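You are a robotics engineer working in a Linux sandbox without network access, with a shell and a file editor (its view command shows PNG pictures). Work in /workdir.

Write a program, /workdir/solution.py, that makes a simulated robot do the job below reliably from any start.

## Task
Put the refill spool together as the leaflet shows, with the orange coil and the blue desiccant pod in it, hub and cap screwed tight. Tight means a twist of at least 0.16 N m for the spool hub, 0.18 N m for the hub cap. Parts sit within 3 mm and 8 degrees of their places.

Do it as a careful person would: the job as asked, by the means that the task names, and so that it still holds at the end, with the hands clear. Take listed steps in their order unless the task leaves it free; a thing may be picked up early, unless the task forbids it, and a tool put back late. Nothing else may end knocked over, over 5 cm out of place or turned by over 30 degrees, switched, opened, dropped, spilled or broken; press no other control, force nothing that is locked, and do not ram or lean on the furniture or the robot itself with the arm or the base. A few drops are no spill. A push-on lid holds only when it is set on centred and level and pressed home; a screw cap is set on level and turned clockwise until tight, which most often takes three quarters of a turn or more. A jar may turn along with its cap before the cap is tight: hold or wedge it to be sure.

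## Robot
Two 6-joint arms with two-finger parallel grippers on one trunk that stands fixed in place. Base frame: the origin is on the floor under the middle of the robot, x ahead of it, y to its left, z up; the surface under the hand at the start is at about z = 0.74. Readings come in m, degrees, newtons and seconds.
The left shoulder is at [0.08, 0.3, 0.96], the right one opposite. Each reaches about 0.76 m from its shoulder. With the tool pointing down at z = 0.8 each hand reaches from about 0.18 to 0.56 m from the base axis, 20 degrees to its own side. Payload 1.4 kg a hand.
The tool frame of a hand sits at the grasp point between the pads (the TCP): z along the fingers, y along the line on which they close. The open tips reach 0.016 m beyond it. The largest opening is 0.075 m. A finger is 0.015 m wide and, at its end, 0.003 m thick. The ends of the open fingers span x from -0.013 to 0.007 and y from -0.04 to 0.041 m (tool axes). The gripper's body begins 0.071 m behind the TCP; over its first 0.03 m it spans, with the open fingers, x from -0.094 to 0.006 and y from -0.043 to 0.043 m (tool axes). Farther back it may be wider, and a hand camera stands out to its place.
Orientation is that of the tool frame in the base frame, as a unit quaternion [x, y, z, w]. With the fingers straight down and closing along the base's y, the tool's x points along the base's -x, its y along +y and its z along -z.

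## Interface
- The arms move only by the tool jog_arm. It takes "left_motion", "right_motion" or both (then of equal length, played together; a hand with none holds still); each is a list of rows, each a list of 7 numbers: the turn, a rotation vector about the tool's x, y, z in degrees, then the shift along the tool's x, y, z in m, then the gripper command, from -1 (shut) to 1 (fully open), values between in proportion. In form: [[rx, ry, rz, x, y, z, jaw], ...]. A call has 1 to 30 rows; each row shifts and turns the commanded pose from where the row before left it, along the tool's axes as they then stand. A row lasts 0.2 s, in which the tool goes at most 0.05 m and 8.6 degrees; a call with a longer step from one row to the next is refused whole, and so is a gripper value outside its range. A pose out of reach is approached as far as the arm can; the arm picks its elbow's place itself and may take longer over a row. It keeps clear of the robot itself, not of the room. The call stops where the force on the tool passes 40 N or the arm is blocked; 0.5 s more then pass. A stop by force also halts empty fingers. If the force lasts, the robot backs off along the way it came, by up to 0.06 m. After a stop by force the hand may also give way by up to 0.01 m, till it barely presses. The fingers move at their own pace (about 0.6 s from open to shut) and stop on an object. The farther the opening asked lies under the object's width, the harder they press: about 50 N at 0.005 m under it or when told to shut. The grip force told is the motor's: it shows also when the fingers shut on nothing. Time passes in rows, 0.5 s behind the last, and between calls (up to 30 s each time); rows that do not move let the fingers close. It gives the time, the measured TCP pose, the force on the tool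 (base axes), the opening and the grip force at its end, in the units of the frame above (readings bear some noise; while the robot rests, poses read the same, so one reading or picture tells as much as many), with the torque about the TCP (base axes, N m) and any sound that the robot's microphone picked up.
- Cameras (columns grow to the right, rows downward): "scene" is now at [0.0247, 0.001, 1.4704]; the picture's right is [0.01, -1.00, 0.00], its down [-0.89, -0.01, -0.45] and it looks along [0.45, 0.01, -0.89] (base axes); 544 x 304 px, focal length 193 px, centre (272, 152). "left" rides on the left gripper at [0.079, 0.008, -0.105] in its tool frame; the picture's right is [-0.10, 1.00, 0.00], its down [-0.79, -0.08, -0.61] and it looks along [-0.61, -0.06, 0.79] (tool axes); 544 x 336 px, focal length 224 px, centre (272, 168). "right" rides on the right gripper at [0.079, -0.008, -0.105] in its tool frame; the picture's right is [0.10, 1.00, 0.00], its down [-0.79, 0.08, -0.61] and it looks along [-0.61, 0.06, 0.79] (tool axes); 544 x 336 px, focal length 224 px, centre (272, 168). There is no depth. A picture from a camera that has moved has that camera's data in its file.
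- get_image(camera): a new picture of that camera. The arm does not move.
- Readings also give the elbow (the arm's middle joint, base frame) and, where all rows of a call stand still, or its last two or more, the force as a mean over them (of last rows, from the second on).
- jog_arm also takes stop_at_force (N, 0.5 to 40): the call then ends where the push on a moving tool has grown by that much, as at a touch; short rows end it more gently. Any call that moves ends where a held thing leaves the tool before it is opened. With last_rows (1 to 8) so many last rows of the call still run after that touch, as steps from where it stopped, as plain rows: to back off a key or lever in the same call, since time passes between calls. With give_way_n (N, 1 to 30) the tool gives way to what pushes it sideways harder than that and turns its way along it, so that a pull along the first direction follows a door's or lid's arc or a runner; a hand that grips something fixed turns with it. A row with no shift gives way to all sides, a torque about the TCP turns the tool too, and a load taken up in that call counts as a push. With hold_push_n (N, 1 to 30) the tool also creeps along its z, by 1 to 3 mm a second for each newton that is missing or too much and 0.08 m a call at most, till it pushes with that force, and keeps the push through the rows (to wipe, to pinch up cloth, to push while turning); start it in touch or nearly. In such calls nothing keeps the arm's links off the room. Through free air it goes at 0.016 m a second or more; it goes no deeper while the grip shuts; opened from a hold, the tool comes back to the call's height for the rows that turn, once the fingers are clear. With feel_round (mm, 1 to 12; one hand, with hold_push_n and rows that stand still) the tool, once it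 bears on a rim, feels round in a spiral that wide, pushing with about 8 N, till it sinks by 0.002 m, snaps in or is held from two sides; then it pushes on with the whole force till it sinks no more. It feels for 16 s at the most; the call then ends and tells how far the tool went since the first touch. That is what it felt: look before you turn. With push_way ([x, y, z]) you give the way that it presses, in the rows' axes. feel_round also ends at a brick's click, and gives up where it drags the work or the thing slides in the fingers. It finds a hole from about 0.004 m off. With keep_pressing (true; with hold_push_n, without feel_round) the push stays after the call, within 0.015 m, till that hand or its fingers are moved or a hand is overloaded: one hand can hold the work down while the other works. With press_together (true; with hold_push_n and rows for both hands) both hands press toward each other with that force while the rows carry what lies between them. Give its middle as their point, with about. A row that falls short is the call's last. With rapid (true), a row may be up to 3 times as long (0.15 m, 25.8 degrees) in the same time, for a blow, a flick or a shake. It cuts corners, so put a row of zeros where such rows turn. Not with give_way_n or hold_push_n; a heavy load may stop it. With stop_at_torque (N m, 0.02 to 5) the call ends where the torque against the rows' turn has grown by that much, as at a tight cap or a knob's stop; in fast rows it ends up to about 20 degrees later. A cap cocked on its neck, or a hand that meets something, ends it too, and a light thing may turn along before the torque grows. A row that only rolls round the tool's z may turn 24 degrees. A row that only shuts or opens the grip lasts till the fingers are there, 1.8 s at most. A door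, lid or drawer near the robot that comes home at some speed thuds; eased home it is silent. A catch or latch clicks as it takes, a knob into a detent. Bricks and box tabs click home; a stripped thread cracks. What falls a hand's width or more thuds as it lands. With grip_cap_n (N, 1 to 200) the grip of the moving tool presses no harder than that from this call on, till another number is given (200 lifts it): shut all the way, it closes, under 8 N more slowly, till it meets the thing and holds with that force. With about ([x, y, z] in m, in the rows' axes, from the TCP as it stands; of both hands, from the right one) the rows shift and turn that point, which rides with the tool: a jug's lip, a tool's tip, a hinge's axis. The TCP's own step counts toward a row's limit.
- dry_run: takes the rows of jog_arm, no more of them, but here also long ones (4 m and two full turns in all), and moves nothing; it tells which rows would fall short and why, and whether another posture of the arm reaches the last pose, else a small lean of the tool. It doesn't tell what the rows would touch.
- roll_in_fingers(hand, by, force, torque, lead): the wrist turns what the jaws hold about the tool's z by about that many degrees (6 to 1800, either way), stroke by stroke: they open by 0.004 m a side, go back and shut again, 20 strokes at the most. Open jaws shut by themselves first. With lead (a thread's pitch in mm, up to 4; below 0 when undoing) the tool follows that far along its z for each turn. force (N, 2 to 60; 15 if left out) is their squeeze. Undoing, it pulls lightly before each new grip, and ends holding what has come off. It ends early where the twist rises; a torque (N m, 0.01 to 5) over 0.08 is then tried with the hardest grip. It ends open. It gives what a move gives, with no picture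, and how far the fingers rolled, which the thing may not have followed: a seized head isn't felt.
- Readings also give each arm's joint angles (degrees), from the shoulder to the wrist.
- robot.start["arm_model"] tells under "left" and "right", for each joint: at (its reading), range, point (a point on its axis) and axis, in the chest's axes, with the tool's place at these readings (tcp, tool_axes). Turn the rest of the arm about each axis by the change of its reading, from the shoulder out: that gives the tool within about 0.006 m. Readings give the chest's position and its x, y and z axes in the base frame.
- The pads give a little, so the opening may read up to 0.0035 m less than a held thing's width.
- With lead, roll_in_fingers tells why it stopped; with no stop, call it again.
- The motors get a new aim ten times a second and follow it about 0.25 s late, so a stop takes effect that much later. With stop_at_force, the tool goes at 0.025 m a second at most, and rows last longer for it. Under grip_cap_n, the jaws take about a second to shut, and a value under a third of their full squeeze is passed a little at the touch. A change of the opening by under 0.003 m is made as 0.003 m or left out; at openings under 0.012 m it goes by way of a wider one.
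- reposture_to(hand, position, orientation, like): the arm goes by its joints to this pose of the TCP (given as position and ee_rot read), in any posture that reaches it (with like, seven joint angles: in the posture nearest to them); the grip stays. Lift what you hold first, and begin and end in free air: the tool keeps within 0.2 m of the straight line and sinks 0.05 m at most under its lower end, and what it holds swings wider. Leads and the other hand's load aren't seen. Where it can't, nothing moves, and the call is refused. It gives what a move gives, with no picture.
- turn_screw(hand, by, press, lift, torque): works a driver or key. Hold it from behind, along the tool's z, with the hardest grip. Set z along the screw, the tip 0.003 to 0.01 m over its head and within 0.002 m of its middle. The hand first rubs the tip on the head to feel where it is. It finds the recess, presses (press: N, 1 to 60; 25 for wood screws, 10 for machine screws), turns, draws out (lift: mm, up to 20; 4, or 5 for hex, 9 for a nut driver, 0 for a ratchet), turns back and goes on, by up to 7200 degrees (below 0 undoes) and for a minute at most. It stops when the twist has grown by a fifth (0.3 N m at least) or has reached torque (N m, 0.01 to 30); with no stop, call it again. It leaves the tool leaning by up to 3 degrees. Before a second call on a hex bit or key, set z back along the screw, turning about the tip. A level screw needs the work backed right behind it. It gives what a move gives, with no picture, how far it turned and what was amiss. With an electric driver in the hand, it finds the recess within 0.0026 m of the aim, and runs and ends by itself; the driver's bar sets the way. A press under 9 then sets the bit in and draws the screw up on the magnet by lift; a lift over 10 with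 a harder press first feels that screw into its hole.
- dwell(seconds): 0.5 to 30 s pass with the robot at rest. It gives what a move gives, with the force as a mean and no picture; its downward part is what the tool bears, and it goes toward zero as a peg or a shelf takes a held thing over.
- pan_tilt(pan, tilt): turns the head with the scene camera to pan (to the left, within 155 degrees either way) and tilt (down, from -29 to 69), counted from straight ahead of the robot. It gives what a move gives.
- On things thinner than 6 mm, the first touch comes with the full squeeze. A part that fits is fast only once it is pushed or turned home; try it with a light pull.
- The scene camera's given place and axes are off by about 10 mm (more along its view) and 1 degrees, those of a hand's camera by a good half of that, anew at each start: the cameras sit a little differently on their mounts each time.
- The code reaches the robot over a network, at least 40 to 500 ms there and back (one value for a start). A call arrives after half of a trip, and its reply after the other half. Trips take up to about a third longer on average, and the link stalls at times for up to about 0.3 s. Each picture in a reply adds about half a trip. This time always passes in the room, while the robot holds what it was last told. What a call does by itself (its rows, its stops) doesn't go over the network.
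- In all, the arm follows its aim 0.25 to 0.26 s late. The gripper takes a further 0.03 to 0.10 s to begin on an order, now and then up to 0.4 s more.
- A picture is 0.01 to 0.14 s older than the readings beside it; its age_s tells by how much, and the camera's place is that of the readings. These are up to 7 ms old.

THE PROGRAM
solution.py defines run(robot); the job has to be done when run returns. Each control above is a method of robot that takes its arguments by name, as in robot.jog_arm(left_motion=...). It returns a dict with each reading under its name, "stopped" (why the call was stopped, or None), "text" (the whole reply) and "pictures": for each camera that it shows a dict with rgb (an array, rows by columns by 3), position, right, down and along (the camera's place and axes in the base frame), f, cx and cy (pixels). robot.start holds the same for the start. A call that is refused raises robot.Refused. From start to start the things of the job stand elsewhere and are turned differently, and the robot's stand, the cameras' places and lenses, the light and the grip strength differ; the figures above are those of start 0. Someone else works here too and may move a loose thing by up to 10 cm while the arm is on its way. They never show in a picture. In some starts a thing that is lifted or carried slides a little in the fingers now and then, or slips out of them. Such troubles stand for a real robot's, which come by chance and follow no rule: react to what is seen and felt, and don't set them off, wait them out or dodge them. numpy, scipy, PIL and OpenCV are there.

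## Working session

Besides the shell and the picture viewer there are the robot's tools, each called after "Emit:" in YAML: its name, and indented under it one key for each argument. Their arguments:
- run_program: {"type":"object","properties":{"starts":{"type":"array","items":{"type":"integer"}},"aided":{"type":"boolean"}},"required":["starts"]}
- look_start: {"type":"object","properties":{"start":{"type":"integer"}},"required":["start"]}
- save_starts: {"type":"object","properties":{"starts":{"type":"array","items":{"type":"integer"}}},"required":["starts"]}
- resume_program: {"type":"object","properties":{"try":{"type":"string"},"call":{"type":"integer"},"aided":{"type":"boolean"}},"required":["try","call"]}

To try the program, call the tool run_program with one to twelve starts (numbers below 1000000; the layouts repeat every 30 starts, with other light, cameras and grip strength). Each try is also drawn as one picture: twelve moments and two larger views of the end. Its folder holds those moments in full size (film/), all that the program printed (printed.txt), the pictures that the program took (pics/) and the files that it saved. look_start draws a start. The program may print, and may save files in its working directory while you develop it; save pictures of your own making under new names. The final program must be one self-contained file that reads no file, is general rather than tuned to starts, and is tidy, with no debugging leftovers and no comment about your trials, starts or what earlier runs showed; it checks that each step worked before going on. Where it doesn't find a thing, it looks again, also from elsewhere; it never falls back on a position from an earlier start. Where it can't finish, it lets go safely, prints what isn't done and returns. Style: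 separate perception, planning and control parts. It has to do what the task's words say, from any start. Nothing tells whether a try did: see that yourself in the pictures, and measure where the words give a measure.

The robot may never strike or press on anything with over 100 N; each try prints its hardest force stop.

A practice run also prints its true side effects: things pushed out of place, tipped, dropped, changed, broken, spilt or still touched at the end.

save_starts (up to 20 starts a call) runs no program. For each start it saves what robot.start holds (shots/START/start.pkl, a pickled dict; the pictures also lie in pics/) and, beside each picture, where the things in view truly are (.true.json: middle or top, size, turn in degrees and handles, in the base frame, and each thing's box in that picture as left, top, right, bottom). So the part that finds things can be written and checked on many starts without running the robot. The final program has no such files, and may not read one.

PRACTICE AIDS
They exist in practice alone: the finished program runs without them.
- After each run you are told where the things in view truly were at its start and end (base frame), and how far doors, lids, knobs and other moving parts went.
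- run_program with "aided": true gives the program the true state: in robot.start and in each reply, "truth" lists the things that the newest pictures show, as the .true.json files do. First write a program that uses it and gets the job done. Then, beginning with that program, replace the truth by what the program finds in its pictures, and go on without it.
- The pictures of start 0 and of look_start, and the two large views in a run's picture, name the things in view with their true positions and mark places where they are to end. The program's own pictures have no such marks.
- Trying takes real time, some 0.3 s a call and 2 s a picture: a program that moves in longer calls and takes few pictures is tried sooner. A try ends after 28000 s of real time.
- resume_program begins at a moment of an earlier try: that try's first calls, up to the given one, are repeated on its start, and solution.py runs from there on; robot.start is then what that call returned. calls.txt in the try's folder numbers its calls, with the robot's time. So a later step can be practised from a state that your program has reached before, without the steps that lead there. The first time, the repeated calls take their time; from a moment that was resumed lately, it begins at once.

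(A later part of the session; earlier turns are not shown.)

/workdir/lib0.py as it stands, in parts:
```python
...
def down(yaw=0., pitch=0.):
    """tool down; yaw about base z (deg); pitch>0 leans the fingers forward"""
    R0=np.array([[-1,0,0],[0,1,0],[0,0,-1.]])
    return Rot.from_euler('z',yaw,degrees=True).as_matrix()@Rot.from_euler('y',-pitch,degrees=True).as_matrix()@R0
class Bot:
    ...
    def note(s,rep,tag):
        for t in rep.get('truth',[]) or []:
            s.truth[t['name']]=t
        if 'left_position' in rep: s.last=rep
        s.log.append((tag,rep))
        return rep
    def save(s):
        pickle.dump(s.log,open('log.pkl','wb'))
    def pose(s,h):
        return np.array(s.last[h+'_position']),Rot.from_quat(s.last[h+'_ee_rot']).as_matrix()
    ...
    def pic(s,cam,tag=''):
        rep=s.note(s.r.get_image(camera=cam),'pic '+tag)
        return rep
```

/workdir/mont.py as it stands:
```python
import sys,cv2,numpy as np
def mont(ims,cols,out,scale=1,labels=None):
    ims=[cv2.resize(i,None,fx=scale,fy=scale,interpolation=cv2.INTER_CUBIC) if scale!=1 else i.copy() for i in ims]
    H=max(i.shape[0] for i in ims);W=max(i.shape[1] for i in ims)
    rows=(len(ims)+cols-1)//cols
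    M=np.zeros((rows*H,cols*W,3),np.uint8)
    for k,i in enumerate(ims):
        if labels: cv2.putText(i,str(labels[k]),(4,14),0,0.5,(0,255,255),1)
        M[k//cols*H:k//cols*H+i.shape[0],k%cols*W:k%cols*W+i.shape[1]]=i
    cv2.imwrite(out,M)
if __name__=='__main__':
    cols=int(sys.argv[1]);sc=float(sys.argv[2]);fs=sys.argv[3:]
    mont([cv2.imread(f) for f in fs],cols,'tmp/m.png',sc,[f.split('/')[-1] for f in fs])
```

```bash
cd /workdir; cat > kin.py <<'EOF'
import numpy as np
from scipy.spatial.transform import Rotation as Rot
def rotv(v):
    v=np.asarray(v,float); a=np.linalg.norm(v)
    if a<1e-12: return np.eye(3)
    k=v/a; K=np.array([[0,-k[2],k[1]],[k[2],0,-k[0]],[-k[1],k[0],0]])
    return np.eye(3)+np.sin(a)*K+(1-np.cos(a))*K@K
def logr(R): return Rot.from_matrix(R).as_rotvec()
class Chain:
    def __init__(s,m,chest):
        idx=[i for i in range(7) if np.linalg.norm(m['axis'][i])>0.5]
        s.idx=idx
        s.ax=np.array([m['axis'][i] for i in idx]); s.ax/=np.linalg.norm(s.ax,axis=1)[:,None]
        s.pt=np.array([m['point'][i] for i in idx])+chest
        s.at=np.radians([m['at'][i] for i in idx])
        s.rng=np.radians([m['range'][i] for i in idx])
        s.tcp=np.array(m['tcp'])+chest
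        s.R0=Rot.from_matrix(np.array(m['tool_axes']).T).as_matrix()
    def q(s,a): return np.radians(np.array(a)[s.idx])
    def fk(s,q,full=False):
        R=np.eye(3);t=np.zeros(3);A=[];P=[]
        for i in range(6):
            A.append(R@s.ax[i]);P.append(R@s.pt[i]+t)
            Ri=rotv(s.ax[i]*(q[i]-s.at[i]))
            t=t+R@(s.pt[i]-Ri@s.pt[i]);R=R@Ri
        p=R@s.tcp+t
        if full: return p,R@s.R0,np.array(A),np.array(P)
        return p,R@s.R0
    def jac(s,q):
        p,R,A,P=s.fk(q,True)
        return p,R,np.vstack([np.cross(A,p-P).T,A.T])
    def ik(s,p,R,q0=None):
        q=np.radians([0,45,70,60,90,0]) if q0 is None else q0.copy()
        for it in range(60):
            pc,Rc,J=s.jac(q)
            e=np.r_[p-pc,logr(R@Rc.T)]
            if np.linalg.norm(e)<1e-5: break
            W=np.array([1,1,1,.3,.3,.3])
            Jw=J*W[:,None]
            dq=np.linalg.solve(Jw.T@Jw+1e-5*np.eye(6),Jw.T@(e*W))
            dq*=min(1,0.4/np.abs(dq).max())
            q=np.clip(q+dq,s.rng[:,0],s.rng[:,1])
        return q,np.linalg.norm(e[:3])+0.2*np.linalg.norm(e[3:])
EOF
cat > exp2.py <<'EOF'
def run(robot):
    b=Bot(robot)
    ch={h:Chain(robot.start['arm_model'][h],np.array(robot.start['chest position'])) for h in ('left','right')}
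    cmd={h:b.pose(h) for h in ch}
    def rep(h,tag,pm=None):
        q=ch[h].q(b.last[h+'_joint angles'])
        qc,e=ch[h].ik(*cmd[h],q)
        p,R=b.pose(h)
        s='%-8s t=%.1f dq %s dp %s dr %s F %s T %s'%(tag,b.last['time'],np.degrees(q-qc).round(1),((p-cmd[h][0])*1000).round(1),np.degrees(logr(R@cmd[h][1].T)).round(1),b.last[h+'_contact_force'],b.last[h+'_wrist_torque'])
        print(s, b.last['stopped'] or '')
    def go(h,p,R,step=0.03,tag='go',dw=True):
        rows=b.rows(*cmd[h],np.array(p,float),R,1.,step,astep=step*200)
        for i in range(0,len(rows),30):
            b.note(robot.jog_arm(**{h+'_motion':rows[i:i+30]}),'move')
        cmd[h]=(np.array(p,float),R)
        rep(h,tag)
        if dw:
            b.note(robot.dwell(seconds=1.0),'dwell'); rep(h,'  dwell')
    try:
        h='left'
        go(h,[0.40,0.25,0.9],down())
        b.note(robot.dwell(seconds=3.0),'dwell'); rep(h,'  dwell3')
        go(h,[0.40,0.25,0.9],down(),tag='same')
        go(h,[0.40,0.25,0.82],down())
        for k in range(1,6): go(h,[0.40+0.002*k,0.25,0.82],down(),tag='+x2',dw=False)
        for k in range(4,-6,-1): go(h,[0.40+0.002*k,0.25,0.82],down(),tag='-x2',dw=False)
        for k in range(1,6): go(h,[0.39,0.25+0.002*k,0.82],down(),tag='+y2',dw=False)
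        for k in range(4,-6,-1): go(h,[0.39,0.25+0.002*k,0.82],down(),tag='-y2',dw=False)
        for k in range(1,6): go(h,[0.39,0.24,0.82+0.002*k],down(),tag='+z2',dw=False)
        for k in range(4,-6,-1): go(h,[0.39,0.24,0.82+0.002*k],down(),tag='-z2',dw=False)
        go(h,[0.40,0.25,0.85],down(0,30))
        go(h,[0.40,0.25,0.85],down(0,0))
        go(h,[0.35,0.25,0.85],down(0,-20))
        go(h,[0.40,0.25,0.85],down(60,0))
        go(h,[0.40,0.25,0.85],down(-60,0))
        go(h,[0.40,0.0,0.85],down(-40,0))
        go(h,[0.40,0.25,0.95],down(0,0))
        go(h,[0.60,0.15,0.92],down(-15,35)); b.pic(h)
        go(h,[0.66,0.10,0.92],down(-15,40)); b.pic(h)
        go(h,[0.66,0.10,1.0],down(-15,45)); b.pic(h)
        go(h,[0.64,0.0,1.0],down(-15,45)); b.pic(h)
        go(h,[0.64,0.0,0.92],down(-15,45)); b.pic(h)
        go(h,[0.40,0.25,0.95],down(0,0))
    finally:
        b.save()
EOF
cat lib0.py kin.py exp2.py > solution.py
```

```text
(no output)
```

Emit:
run_program:
  starts: [0]
  aided: true

```text
start 0: the program ran to its end; ended at 106 s after 83 calls; force stops 0; side effects: none; picture: runs/005_start0/film.png
truly, at the start (base frame, m): spool base middle [0.409, 0.25, 0.748], turned 29.0 degrees; filament coil middle [0.383, 0.004, 0.757], turned -120.0 degrees; desiccant pod middle [0.542, -0.041, 0.765], turned -4.0 degrees; top flange middle [0.531, -0.299, 0.746], turned 125.0 degrees; spool hub middle [0.56, 0.058, 0.76], turned -165.0 degrees; hub cap middle [0.371, -0.229, 0.75], turned -69.0 degrees
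truly, at the end (base frame, m): spool base middle [0.432, 0.197, 0.748], turned 31.0 degrees; filament coil middle [0.383, 0.004, 0.757], turned -120.0 degrees; desiccant pod middle [0.542, -0.041, 0.765], turned -4.0 degrees; top flange middle [0.531, -0.299, 0.746], turned 125.0 degrees; spool hub middle [0.56, 0.058, 0.76], turned -165.0 degrees; hub cap middle [0.371, -0.229, 0.75], turned -69.0 degrees
06, 0.08, -0.04] 
go       t=73.5 dq [-0.3  1.4 -0.8  0.8 -0.6  2.5] dp [-3.2  0.1 -5.3] dr [-0.2  1.5  2.8] F [5.4, -0.6, -0.7] T [-0.05, 0.06, 0.06] 
  dwell  t=75.2 dq [-0.3  1.2 -0.6  0.4 -0.5  0.8] dp [-1.5  0.4 -5.1] dr [-0.2  1.2  1.1] F [5.4, -1.0, -0.6] T [-0.01, 0.09, 0.04] 
go       t=77.8 dq [-0.3 -1.7  1.8 -2.7 -0.7 -2. ] dp [ 6.  -3.   4.7] dr [-2.3 -1.5 -1.7] F [-6.5, 5.3, -0.7] T [-0.03, -0.02, -0.07] 
  dwell  t=79.5 dq [-0.1 -1.4  1.1 -0.6 -0.6 -0.7] dp [-0.2 -1.   6.4] dr [-1.2 -0.3 -0.6] F [-7.6, 6.5, -2.0] T [-0.11, -0.01, -0.06] 
go       t=81.9 dq [ 0.2  1.1  0.1 -1.6 -0.1 -0.6] dp [ 5.8 -1.6 -7.6] dr [-0.2 -0.3 -0.7] F [5.2, 0.6, 1.0] T [-0.07, -0.03, -0.02] 
  dwell  t=83.6 dq [-0.1  1.   0.1 -1.2 -0.1 -0.6] dp [ 4.2  0.  -6.8] dr [-0.1 -0.1 -0.5] F [4.5, -0.6, 0.5] T [0.0, -0.05, -0.07] 
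go       t=85.9 dq [-0.5 -1.3  0.9  2.2 -0.1  0.9] dp [-10.4   6.3   2.5] dr [-0.1  1.9  1.2] F [-7.9, 2.1, -2.0] T [0.01, 0.07, 0.06] 
  dwell  t=87.6 dq [-0.5 -1.   0.3  1.7 -0.1  0.6] dp [-5.7  4.9  5. ] dr [-0.2  1.   0.9] F [-8.4, 3.1, -1.7] T [0.0, 0.1, 0.06] 
go       t=89.5 dq [ -0.5 -13.5  17.6 -13.4  -0.9  -1.1] dp [-0.6  3.9 13.4] dr [-0.6 -1.9 -0.9] F [-5.5, 2.5, 0.1] T [-0.08, -0.08, -0.07] 
  dwell  t=91.2 dq [ -0.5 -13.9  18.8 -12.8  -0.9  -0.7] dp [-8.7  6.9 -2.2] dr [ 0.1  1.1 -0.7] F [-9.6, 3.4, -1.9] T [-0.01, -0.06, -0.07] 
go       t=92.6 dq [-0.5 12.2 -6.6  4.9 -1.1 -0.6] dp [ -19.6   10.3 -103.3] dr [ 2.9 10.  -0.6] F [-3.0, 1.4, -3.6] T [0.02, 0.06, -0.07] 
  dwell  t=94.3 dq [ -0.5  10.8 -10.2   4.5  -1.1  -0.6] dp [ -8.9   6.9 -67. ] dr [ 1.2  4.9 -0.6] F [1.9, 0.5, -2.3] T [-0.01, 0.1, -0.06] 
go       t=95.6 dq [-9.1  7.2 -7.1  2.2 -7.4 -7. ] dp [  9.3  89.7 -52.6] dr [ 0.7  2.9 -1.1] F [-1.1, 0.7, -0.2] T [0.02, -0.09, -0.08] 
  dwell  t=97.3 dq [-9.   9.2 -9.9  4.3 -7.2 -6.7] dp [  6.9  89.9 -60.4] dr [ 1.1  4.1 -0.7] F [0.8, -0.3, -0.8] T [-0.01, 0.04, -0.1] 
go       t=98.9 dq [ -8.9  -8.5  31.2 -14.6  -7.1  -6.6] dp [-10.6  95.4 -83. ] dr [ 2.5  8.6 -0.8] F [10.7, -2.0, -2.3] T [0.0, 0.07, -0.06] 
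  dwell  t=100.6 dq [ -8.9  -9.6  31.9 -17.5  -7.1  -6.6] dp [ -1.2  91.8 -71.1] dr [ 1.5  5.4 -0.7] F [9.2, -3.2, -0.2] T [0.03, 0.13, -0.06] 
go       t=104.3 dq [-12.5   7.1   0.2  -3.8   0.6 -11.8] dp [ 12.1  86.5 -44.8] dr [0.3 3.6 0.7] F [6.9, -0.1, 0.0] T [-0.04, -0.02, 0.07] 
  dwell  t=106.1 dq [-12.5   6.9   0.6  -3.8   0.6 -12. ] dp [ 10.5  86.5 -44.7] dr [0.3 3.8 0.6] F [5.3, 0.2, 0.3] T [-0.05, -0.06, 0.09]
```

```bash
cd /workdir; cut -c1-200 runs/005_start0/printed.txt | head -58; python3 mont.py 2 1.5 $(ls runs/005_start0/pics/*left.png | tail -5 | head -4)
```

```text
go       t=1.4 dq [ 0.  -0.9  0.7  0.9  0.2 -0.5] dp [-6.7  2.1  2.9] dr [ 0.3  0.8 -0.5] F [-5.2, 0.6, -0.4] T [0.0, 0.05, -0.06] 
  dwell  t=3.1 dq [ 0.  -0.9  0.6  0.7  0.1 -0.5] dp [-5.8  1.8  2.8] dr [ 0.2  0.6 -0.5] F [-5.7, 0.9, -1.2] T [0.05, 0.06, -0.05] 
  dwell3 t=6.8 dq [ 0.  -0.9  0.6  0.7  0.1 -0.5] dp [-5.4  1.7  2.9] dr [ 0.2  0.5 -0.5] F [-5.5, 0.9, -0.6] T [0.02, 0.09, -0.04] 
same     t=7.8 dq [ 0.  -0.9  0.6  0.7  0.1 -0.5] dp [-5.3  1.7  2.9] dr [ 0.2  0.5 -0.5] F [-4.4, 1.8, -0.3] T [0.03, 0.04, -0.08] 
  dwell  t=9.5 dq [ 0.  -0.8  0.5  0.7  0.1 -0.5] dp [-5.   1.5  3.2] dr [ 0.2  0.5 -0.5] F [-4.8, 1.4, -0.3] T [0.03, 0.05, -0.08] 
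go       t=10.8 dq [-0.1 -1.3 -0.5  2.4  0.1 -0.5] dp [-3.7  1.7 10.9] dr [ 0.2  0.6 -0.5] F [0.5, -0.3, 1.0] T [0.07, 0.08, -0.05] 
  dwell  t=12.5 dq [-0.1 -1.3 -0.5  0.8  0.1 -0.5] dp [2.5 1.2 9.3] dr [ 0.  -1.  -0.3] F [-0.6, -0.7, 0.8] T [0.02, 0.06, -0.01] 
+x2      t=13.4 dq [-0.  -1.4  0.3  0.5  0.1 -0.4] dp [0.1 0.8 7.7] dr [ 0.  -0.7 -0.3] F [-2.5, 0.1, 0.5] T [-0.01, 0.03, -0.02] 
+x2      t=14.3 dq [-0.  -1.3  0.9  0.3  0.1 -0.4] dp [-3.4  1.3  5. ] dr [ 0.1 -0.2 -0.5] F [-4.0, 0.0, 0.3] T [0.05, -0.01, -0.06] 
+x2      t=15.2 dq [-0.1 -1.3  1.   0.   0.1 -0.4] dp [-3.9  1.5  3.8] dr [ 0.1 -0.2 -0.3] F [-5.9, -0.3, 0.5] T [0.03, -0.01, 0.0] 
+x2      t=16.2 dq [ 0.1 -1.1  1.1 -0.1  0.1 -0.3] dp [-2.7  0.9  3.1] dr [ 0.1 -0.3 -0.3] F [-6.8, 1.1, 0.5] T [0.03, -0.02, -0.04] 
+x2      t=17.1 dq [ 0.  -1.1  0.9 -0.4  0.1 -0.3] dp [-1.1  0.9  3.5] dr [ 0.  -0.7 -0.3] F [-5.5, 0.5, 0.6] T [0.03, -0.06, -0.03] 
-x2      t=18.0 dq [-0.  -0.7  0.2 -0.1  0.1 -0.3] dp [1.2 0.5 3.6] dr [ 0.  -0.7 -0.3] F [-3.5, 0.6, 1.0] T [-0.02, -0.06, 0.0] 
-x2      t=18.9 dq [ 0.  -0.4 -0.5  0.   0.1 -0.4] dp [3.3 0.1 3.8] dr [ 0.  -0.8 -0.5] F [-0.4, -1.0, 0.9] T [-0.01, -0.02, 0.0] 
-x2      t=19.9 dq [-0.   0.  -0.7  0.3  0.1 -0.4] dp [3.5 0.1 2.6] dr [ 0.  -0.5 -0.5] F [2.1, 0.1, 0.0] T [0.01, 0.02, -0.05] 
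-x2      t=20.8 dq [-0.   0.4 -1.   0.5  0.1 -0.4] dp [3.5 0.8 1.7] dr [ 0.1 -0.2 -0.3] F [3.7, -0.4, 0.4] T [0.03, 0.05, -0.02] 
-x2      t=21.7 dq [-0.1  0.7 -1.   0.8  0.1 -0.5] dp [ 1.2  0.8 -0.5] dr [ 0.2  0.5 -0.3] F [3.3, -0.4, 0.2] T [0.06, 0.01, -0.02] 
-x2      t=22.6 dq [-0.1  1.1 -1.   0.7  0.1 -0.4] dp [ 0.7  1.4 -2.5] dr [ 0.2  0.8 -0.5] F [3.5, -0.2, -0.1] T [0.02, 0.01, -0.07] 
-x2      t=23.5 dq [-0.2  1.4 -0.8  0.8  0.1 -0.5] dp [-1.1  1.8 -4.9] dr [ 0.2  1.3 -0.5] F [4.9, 0.0, -1.4] T [0.06, 0.03, 0.0] 
-x2      t=24.4 dq [-0.1  1.7 -0.9  0.7  0.1 -0.5] dp [-1.   1.7 -5.5] dr [ 0.3  1.4 -0.5] F [5.4, -0.9, -1.4] T [0.04, 0.01, -0.07] 
-x2      t=25.3 dq [-0.1  1.6 -0.9  0.7  0.1 -0.5] dp [-1.5  1.9 -5.9] dr [ 0.3  1.4 -0.5] F [5.7, 0.0, -1.1] T [0.04, 0.04, -0.04] 
-x2      t=26.2 dq [-0.2  1.7 -0.8  0.6  0.1 -0.6] dp [-1.4  1.9 -6.3] dr [ 0.3  1.5 -0.3] F [5.1, -0.8, -1.1] T [-0.01, 0.06, -0.03] 
+y2      t=27.1 dq [ 0.   1.5 -0.6  0.4  0.1 -0.3] dp [-2.   1.2 -6.2] dr [ 0.3  1.4 -0.3] F [5.6, -1.0, -0.9] T [0.07, 0.05, -0.02] 
+y2      t=28.0 dq [ 0.2  1.5 -0.6  0.5  0.1 -0.1] dp [-1.7 -0.3 -5.7] dr [ 0.2  1.3 -0.2] F [5.8, -0.7, -2.1] T [0.02, 0.06, -0.01] 
+y2      t=28.9 dq [ 0.4  1.5 -0.7  0.5  0.1  0.2] dp [-1.6 -1.8 -5.4] dr [ 0.2  1.3 -0.2] F [4.5, -2.2, -1.0] T [0.02, 0.02, 0.03] 
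+y2      t=29.9 dq [ 0.4  1.5 -0.7  0.5  0.1  0.5] dp [-1.6 -2.2 -5.7] dr [0.3 1.3 0.1] F [4.8, -1.0, -1.3] T [0.0, 0.04, 0.0] 
+y2      t=30.8 dq [ 0.3  1.4 -0.7  0.5  0.1  0.6] dp [-1.2 -1.7 -4.9] dr [0.2 1.3 0.3] F [4.9, -1.3, -1.9] T [0.04, 0.04, 0.04] 
-y2      t=31.7 dq [ 0.   1.4 -0.7  0.5  0.1  0.2] dp [-1.3  0.1 -4.8] dr [0.2 1.3 0.2] F [4.0, -0.5, -1.9] T [-0.01, 0.01, 0.04] 
-y2      t=32.6 dq [-0.1  1.3 -0.6  0.5  0.1  0. ] dp [-1.5  1.1 -4.9] dr [0.2 1.3 0.1] F [4.6, -0.9, -1.2] T [0.01, 0.01, 0.03] 
-y2      t=33.5 dq [-0.2  1.3 -0.5  0.5  0.1 -0.3] dp [-1.7  2.4 -4.9] dr [0.2 1.3 0. ] F [3.7, 0.2, -1.8] T [0.03, 0.02, 0.01] 
-y2      t=34.4 dq [-0.5  1.2 -0.5  0.4  0.1 -0.5] dp [-1.8  3.9 -4.8] dr [ 0.2  1.3 -0.1] F [4.2, 0.4, -1.6] T [0.0, 0.05, -0.04] 
-y2      t=35.3 dq [-0.5  1.2 -0.4  0.4  0.1 -0.8] dp [-1.9  4.1 -4.9] dr [ 0.2  1.1 -0.3] F [3.6, 1.2, -1.3] T [0.05, 0.03, -0.05] 
-y2      t=36.3 dq [-0.4  1.1 -0.3  0.4  0.1 -0.7] dp [-2.   3.4 -5.1] dr [ 0.2  1.1 -0.3] F [3.4, 1.0, -1.2] T [0.03, -0.02, -0.07] 
-y2      t=37.2 dq [-0.4  1.1 -0.2  0.3  0.1 -0.7] dp [-2.5  3.4 -5.1] dr [ 0.2  1.1 -0.3] F [3.9, 0.5, -1.5] T [0.0, 0.03, -0.05] 
-y2      t=38.1 dq [-0.4  1.  -0.1  0.3  0.1 -0.7] dp [-2.6  3.6 -4.8] dr [ 0.2  1.1 -0.3] F [4.1, 0.3, -0.2] T [0.03, 0.04, -0.06] 
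-y2      t=39.0 dq [-0.5  1.  -0.   0.3  0.1 -0.8] dp [-3.1  4.4 -4.9] dr [ 0.2  1.1 -0.3] F [2.5, 0.6, -0.8] T [0.04, 0.01, -0.06] 
-y2      t=39.9 dq [-0.5  0.9  0.1  0.2 -0.  -0.8] dp [-3.1  4.  -4.9] dr [ 0.2  1.1 -0.3] F [2.1, 0.9, -0.3] T [0.05, -0.02, -0.08] 
+z2      t=40.9 dq [-0.4  1.1  0.2 -0.1 -0.  -0.7] dp [-3.3  3.6 -6.7] dr [ 0.2  1.1 -0.2] F [2.0, 0.4, -1.9] T [-0.01, 0.0, -0.06] 
+z2      t=41.8 dq [-0.4  1.2  0.4 -0.3 -0.  -0.6] dp [-3.5  3.4 -8.4] dr [ 0.2  1.3 -0.2] F [1.9, 1.0, -2.1] T [0.02, -0.04, -0.03] 
+z2      t=42.7 dq [-0.3  1.4  0.6 -0.7 -0.  -0.6] dp [ -3.6   3.1 -10. ] dr [ 0.2  1.3 -0.2] F [2.2, 1.5, -1.8] T [0.05, -0.04, -0.05] 
+z2      t=43.6 dq [-0.3  1.4  0.8 -0.8 -0.  -0.5] dp [ -4.1   2.9 -10.9] dr [ 0.2  1.3 -0.2] F [1.6, -0.7, -2.8] T [0.04, -0.05, -0.02] 
+z2      t=44.5 dq [-0.3  1.4  0.9 -0.9 -0.  -0.6] dp [ -5.1   3.1 -11.3] dr [ 0.3  1.4 -0.2] F [0.9, 0.7, -2.9] T [0.05, -0.06, -0.02] 
-z2      t=45.5 dq [-0.3  1.2  0.7 -0.4 -0.  -0.6] dp [-5.3  3.2 -9.1] dr [ 0.3  1.5 -0.2] F [-0.4, 0.3, -2.0] T [-0.05, -0.02, -0.07] 
-z2      t=46.4 dq [-0.3  1.   0.5 -0.1 -0.  -0.5] dp [-5.   3.1 -7.2] dr [ 0.3  1.4 -0.2] F [1.2, 1.8, -2.1] T [0.01, 0.01, -0.05] 
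-z2      t=47.3 dq [-0.3  0.8  0.3  0.3 -0.  -0.5] dp [-4.8  3.  -5.2] dr [ 0.2  1.4 -0.2] F [0.6, 0.2, -2.6] T [0.03, 0.03, -0.06] 
-z2      t=48.2 dq [-0.3  0.6  0.1  0.5 -0.  -0.5] dp [-4.5  3.1 -3.4] dr [ 0.2  1.3 -0.3] F [1.4, -0.2, -0.5] T [0.04, 0.02, -0.05] 
-z2      t=49.1 dq [-0.3  0.4 -0.   0.8 -0.  -0.5] dp [-4.   3.  -1.6] dr [ 0.2  1.3 -0.3] F [0.5, 0.1, -0.1] T [0.02, 0.06, -0.05] 
-z2      t=50.0 dq [-0.3  0.2 -0.2  0.7 -0.  -0.5] dp [-2.3  2.4 -0.3] dr [ 0.1  0.7 -0.3] F [0.8, -0.4, 0.5] T [0.03, 0.01, -0.04] 
-z2      t=51.0 dq [-0.3 -0.  -0.3  0.5 -0.  -0.5] dp [0.  2.  1.5] dr [ 0.1  0.2 -0.2] F [1.5, 0.2, 0.8] T [0.03, 0.08, -0.02] 
-z2      t=51.9 dq [-0.3 -0.3 -0.4  0.6 -0.  -0.5] dp [1.3 1.8 3. ] dr [ 0.  -0.1 -0.3] F [2.5, 0.0, 1.1] T [0.0, 0.07, -0.03] 
-z2      t=52.8 dq [-0.3 -0.4 -0.5  0.6 -0.  -0.5] dp [2.1 1.9 4.1] dr [ 0.  -0.3 -0.2] F [1.7, -0.4, 2.6] T [0.02, 0.05, -0.03] 
-z2      t=53.7 dq [-0.2 -0.6 -0.6  0.8 -0.  -0.5] dp [2.8 1.6 5.7] dr [ 0.  -0.5 -0.3] F [0.3, 0.5, 1.2] T [0.05, 0.09, -0.05] 
go       t=55.5 dq [-0.4  1.3 -1.3  3.2 -1.1  0.5] dp [-7.3  0.2 -5.1] dr [-0.7  3.4  0.3] F [4.0, -0.5, -1.1] T [-0.02, 0.07, 0.01] 
  dwell  t=57.3 dq [-0.4  1.2 -1.   1.1 -0.9  0.5] dp [-0.6 -0.5 -3.1] dr [-0.8  1.4  0.3] F [4.7, 0.0, 0.2] T [-0.05, 0.05, -0.01] 
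go       t=59.2 dq [ 0.4 -1.3  1.4 -1.5  0.8  0.9] dp [ 0.1 -0.7  1.4] dr [ 0.6 -1.4  0.5] F [-6.0, -0.2, -0.2] T [0.07, -0.09, 0.09] 
  dwell  t=60.9 dq [ 0.3 -1.2  1.3 -0.8  0.6  0.7] dp [-1.8 -0.3  1.9] dr [ 0.5 -0.9  0.3] F [-6.0, -0.3, 0.2] T [0.06, -0.04, 0.06] 
go       t=62.4 dq [ 0.2 -1.1  1.3 -2.4  0.8  0.7] dp [ 3.8  0.1 -2.7] dr [ 0.6 -2.2  0.1] F [-6.6, -0.3, 0.1] T [0.05, -0.06, 0.01] 
  dwell  t=64.2 dq [ 0.2 -0.9  0.9 -1.   0.7  0.6] dp [0.4 0.4 0.2] dr [ 0.7 -1.   0.1] F [-6.2, -0.2, -0.6] T [0.06, -0.08, 0.05] 
```

View /workdir/tmp/m.png

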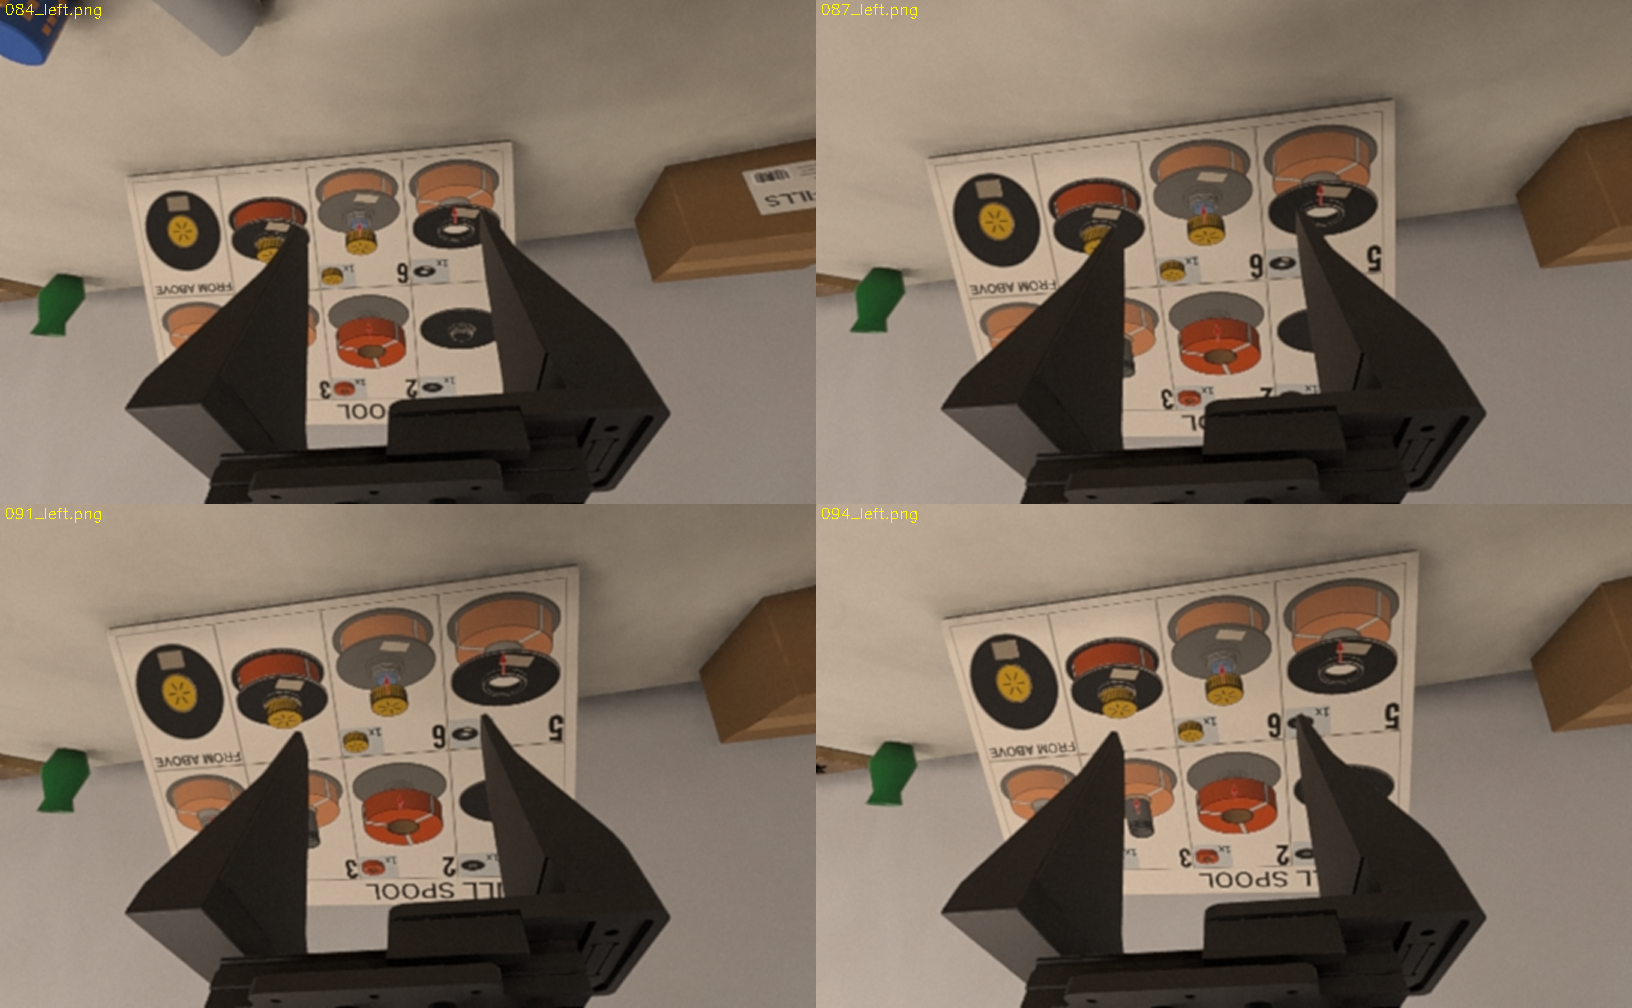

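```bash
cd /workdir; cat > tmp/reg.py <<'EOF'
import sys; sys.path.insert(0,'.')
from kin import *
import pickle,re
np.set_printoptions(precision=3, suppress=True, linewidth=200)
log=pickle.load(open('runs/005_start0/log.pkl','rb'))
ch=Chain(log[0][1]['arm_model']['left'],np.array(log[0][1]['chest position']))
L=[l for l in open('runs/005_start0/printed.txt') if 'dq' in l]
reps=[r for t,r in log[1:] if 'left_position' in r]
print(len(L),len(reps))
D=[];T=[];dw=[]
for l,r in zip(L,reps):
    dq=np.array(re.search(r'dq \[(.*?)\]',l).group(1).split(),float)
    if r['time']>88: break
    if l.startswith('go'): continue
    q=ch.q(r['left_joint angles'])
    p,R,J=ch.jac(q)
    tau=J.T@np.r_[r['left_contact_force'],r['left_wrist_torque']]
    D.append(np.radians(dq));T.append(tau);dw.append('dwell' in l)
D=np.array(D);T=np.array(T);dw=np.array(dw)
for i in range(6):
    A=np.c_[D[:,i],np.ones(len(D))]
    c=np.linalg.lstsq(A,T[:,i],rcond=None)[0]
    res=T[:,i]-A@c
    print(i,c,res.std(),res[dw].std(),np.degrees(res.std()/c[0]),np.degrees(res[dw].std()/c[0]))
print([r for t,r in log if t=='dwell'][0]['text'])
print(reps[-12]['text'])
EOF
python3 tmp/reg.py; cat shots/7/pics/*.true.json | python3 -c "
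import sys,re
s=sys.stdin.read()
print(re.findall(r'\{\"name\": \"spool leaflet.*?\}',s))"; grep -ho '{"name": "spool leaflet[^}]*}' shots/27/pics/*.true.json
```

```text
78 78
0 [40.887  0.054] 0.17887696933439434 0.14274399898316426 0.2506641035877716 0.20003020333355312
1 [-12.677   0.156] 0.46476166641170963 0.5323367376982425 -2.100601155904474 -2.4060228012625338
2 [97.653 -0.137] 0.710888813586877 0.909945181939923 0.4170989808836076 0.5338910963193936
3 [-14.237  -0.15 ] 0.988454281995827 1.3031427956087407 -3.9779036123856817 -5.244325942561167
4 [0.006 0.057] 0.13226185631052864 0.10194949660060774 1283.7209371965205 989.5120707785456
5 [ 4.781 -0.002] 0.05547456769613348 0.0852226614874093 0.6647857363731591 1.0212753722195593
time: 3.1
left_position: [0.3942, 0.2518, 0.9028]
left_ee_rot: [0.004, 1.0, 0.002, -0.005]
left_contact_force: [-5.7, 0.9, -1.2]
left_mean force: [-5.7, 1.12, -0.77]
left_wrist_torque: [0.05, 0.06, -0.05]
left_finger_gap: 0.0751
left_finger_force: 0.2
left_joint angles: [7.4, 26.4, 0.0, 89.6, 64.5, 90.1, 6.9]
left_elbow: [0.1961, 0.2819, 1.1959]
right_position: [0.2966, -0.4046, 0.9745]
right_ee_rot: [0.004, 1.0, -0.003, -0.009]
right_contact_force: [0.6, 0.8, 0.2]
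right_mean force: [0.15, 0.0, -0.09]
right_wrist_torque: [-0.01, -0.01, 0.0]
right_finger_gap: 0.0751
right_finger_force: 0.1
right_joint angles: [-20.1, 6.7, 0.0, 98.9, 75.2, 90.7, -19.6]
right_elbow: [0.108, -0.318, 1.2221]
chest position: [-0.0, -0.0002, 0.9601]
chest axes: [[1.0, 0.0, 0.0], [0.0, 1.0, 0.0], [0.0, 0.0, 1.0]]
head pan, tilt: [0.9, 63.2]
time: 85.9
left_position: [0.5896, 0.1563, 0.9225]
left_ee_rot: [0.114, 0.951, -0.039, 0.283]
left_contact_force: [-7.9, 2.1, -2.0]
left_wrist_torque: [0.01, 0.07, 0.06]
left_finger_gap: 0.0751
left_finger_force: 0.0
left_joint angles: [15.1, 43.6, 0.0, 60.9, 42.3, 90.2, 1.4]
left_elbow: [0.2549, 0.2471, 1.151]
right_position: [0.2965, -0.4047, 0.9746]
right_ee_rot: [0.004, 1.0, -0.003, -0.009]
right_contact_force: [0.6, -0.1, -0.4]
right_wrist_torque: [0.01, 0.02, -0.01]
right_finger_gap: 0.0751
right_finger_force: 0.1
right_joint angles: [-20.2, 6.7, 0.0, 98.9, 75.2, 90.7, -19.6]
right_elbow: [0.108, -0.318, 1.2221]
left joints allow a turn about the tool's z of: [120.0, -120.0]
chest position: [-0.0, -0.0002, 0.9601]
chest axes: [[1.0, 0.0, 0.0], [0.0, 1.0, 0.0], [0.0, 0.0, 1.0]]
head pan, tilt: [0.9, 63.2]
['{"name": "spool leaflet", "centre": [0.743, -0.135, 0.873], "size": [0.42, 0.193, 0.265], "yaw": -90.0, "tilt": 0, "foot_top_z": [0.74, 1.005], "box": [0, 215, 119, 336]}', '{"name": "spool leaflet", "centre": [0.743, -0.135, 0.873], "size": [0.42, 0.193, 0.265], "yaw": -90.0, "tilt": 0, "foot_top_z": [0.74, 1.005], "box": [189, 217, 335, 321]}', '{"name": "spool leaflet", "centre": [0.743, -0.135, 0.873], "size": [0.42, 0.193, 0.265], "yaw": -90.0, "tilt": 0, "foot_top_z": [0.74, 1.005], "box": [215, 80, 320, 162]}']
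{"name": "spool leaflet", "centre": [0.713, 0.038, 0.873], "size": [0.42, 0.193, 0.265], "yaw": -90.0, "tilt": 0, "foot_top_z": [0.74, 1.005], "box": [96, 195, 329, 336]}
{"name": "spool leaflet", "centre": [0.713, 0.038, 0.873], "size": [0.42, 0.193, 0.265], "yaw": -90.0, "tilt": 0, "foot_top_z": [0.74, 1.005], "box": [235, 214, 442, 336]}
{"name": "spool leaflet", "centre": [0.713, 0.038, 0.873], "size": [0.42, 0.193, 0.265], "yaw": -90.0, "tilt": 0, "foot_top_z": [0.74, 1.005], "box": [227, 13, 357, 111]}
```

```bash
cd /workdir; cat >> tmp/reg.py <<'EOF'
print('----')
AF=[];BF=[];AT=[];BT=[];AF2=[];AT2=[]
for l,r in zip(L,reps):
    dq=np.radians(np.array(re.search(r'dq \[(.*?)\]',l).group(1).split(),float))
    if r['time']>88: break
    if l.startswith('go'): continue
    q=ch.q(r['left_joint angles'])
    p,R,J=ch.jac(q)
    M=np.linalg.inv(J.T)*dq
    AF.append(M[:3]);BF+=r['left_contact_force'];AT.append(M[3:]);BT+=r['left_wrist_torque']
    AF2.append(np.linalg.pinv(J[:3].T)*dq); AT2.append(J[3:]*dq)
for A,B in ((AF,BF),(AT,BT),(AF2,BF),(AT2,BT)):
    A=np.vstack(A);B=np.array(B)
    c=np.linalg.lstsq(A,B,rcond=None)[0]
    print(c,(B-A@c).std(),B.std())
EOF
python3 tmp/reg.py | sed -n '/----/,$p'
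```

```text
----
[ 45.728  37.323  30.006  -7.17  -16.939  -0.006] 0.7784879359362026 2.60336352656964
[-11.708   0.117   0.297   2.306   6.737   3.869] 0.025499225579780724 0.04361080711277135
[  74.974   27.718  184.086   38.071    9.568 -134.891] 1.341021086356971 2.60336352656964
[0.599 0.145 0.005 3.771 5.683 4.674] 0.02421342246119388 0.04361080711277135
```

```bash
cd /workdir; cat > exp3.py <<'EOF'
def run(robot):
    b=Bot(robot)
    ch={h:Chain(robot.start['arm_model'][h],np.array(robot.start['chest position'])) for h in ('left','right')}
    cmd={h:b.pose(h) for h in ch}
    def go(h,p,R,jaw=1.,step=0.035,hold=4):
        rows=b.rows(*cmd[h],np.array(p,float),R,jaw,step,astep=step*200)+[[0,0,0,0,0,0,jaw]]*hold
        for i in range(0,len(rows),30):
            b.note(robot.jog_arm(**{h+'_motion':rows[i:i+30]}),'move')
        cmd[h]=(np.array(p,float),R)
        q=ch[h].q(b.last[h+'_joint angles'])
        qc,e=ch[h].ik(*cmd[h],q)
        print(h,np.round(p,3),np.degrees(qc).round(0),np.degrees(q-qc).round(1),b.last['stopped'])
    rng=np.random.default_rng(1)
    try:
        for h,sg in (('left',1),('right',-1)):
            go(h,[0.25,0.52*sg,0.96],down(45*sg))
        b.note(robot.pan_tilt(pan=0,tilt=56),'head'); b.pic('scene','survey')
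        for h,sg in (('left',1),('right',-1)):
            go(h,[0.36,0.28*sg,0.90],down(0,0))
            for j in (1,0.6,0.2,-0.2,-0.6,-1,1):
                go(h,[0.36,0.28*sg,0.90],down(0,0),jaw=j); b.pic(h,'jaw')
            names=['spool base','filament coil','top flange']
            n=0
            while n<22:
                t=np.array(b.truth[names[rng.integers(3)]]['centre'])
                az=np.degrees(np.arctan2(t[1]-0.3*sg,t[0]-0.06))
                if np.hypot(t[1]-0.3*sg,t[0]-0.06)>0.62: continue
                lean=rng.uniform(-15,35)
                R=down(az+rng.uniform(-1,1)*(70 if n%2 else 25),lean)
                p=t+[0,0,rng.uniform(0.10,0.16)]
                p=p+R[:,0]*[1,1,0]*(0.02+0.003*max(lean,0))
                if p[1]*sg<-0.05: continue
                q,e=ch[h].ik(p,R)
                if e>1e-3 or q[2]<np.radians(38) or abs(q[3])>np.radians(82) or abs(q[5])>np.radians(105): continue
                go(h,p,R); b.pic(h,'cal'); n+=1
            go(h,[0.36,0.28*sg,0.92],down(0,0))
            go(h,[0.25,0.52*sg,0.96],down(45*sg))
        b.pic('scene','survey')
    finally:
        b.save()
EOF
cat lib0.py kin.py exp3.py > solution.py
```

```text
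(no output)
```

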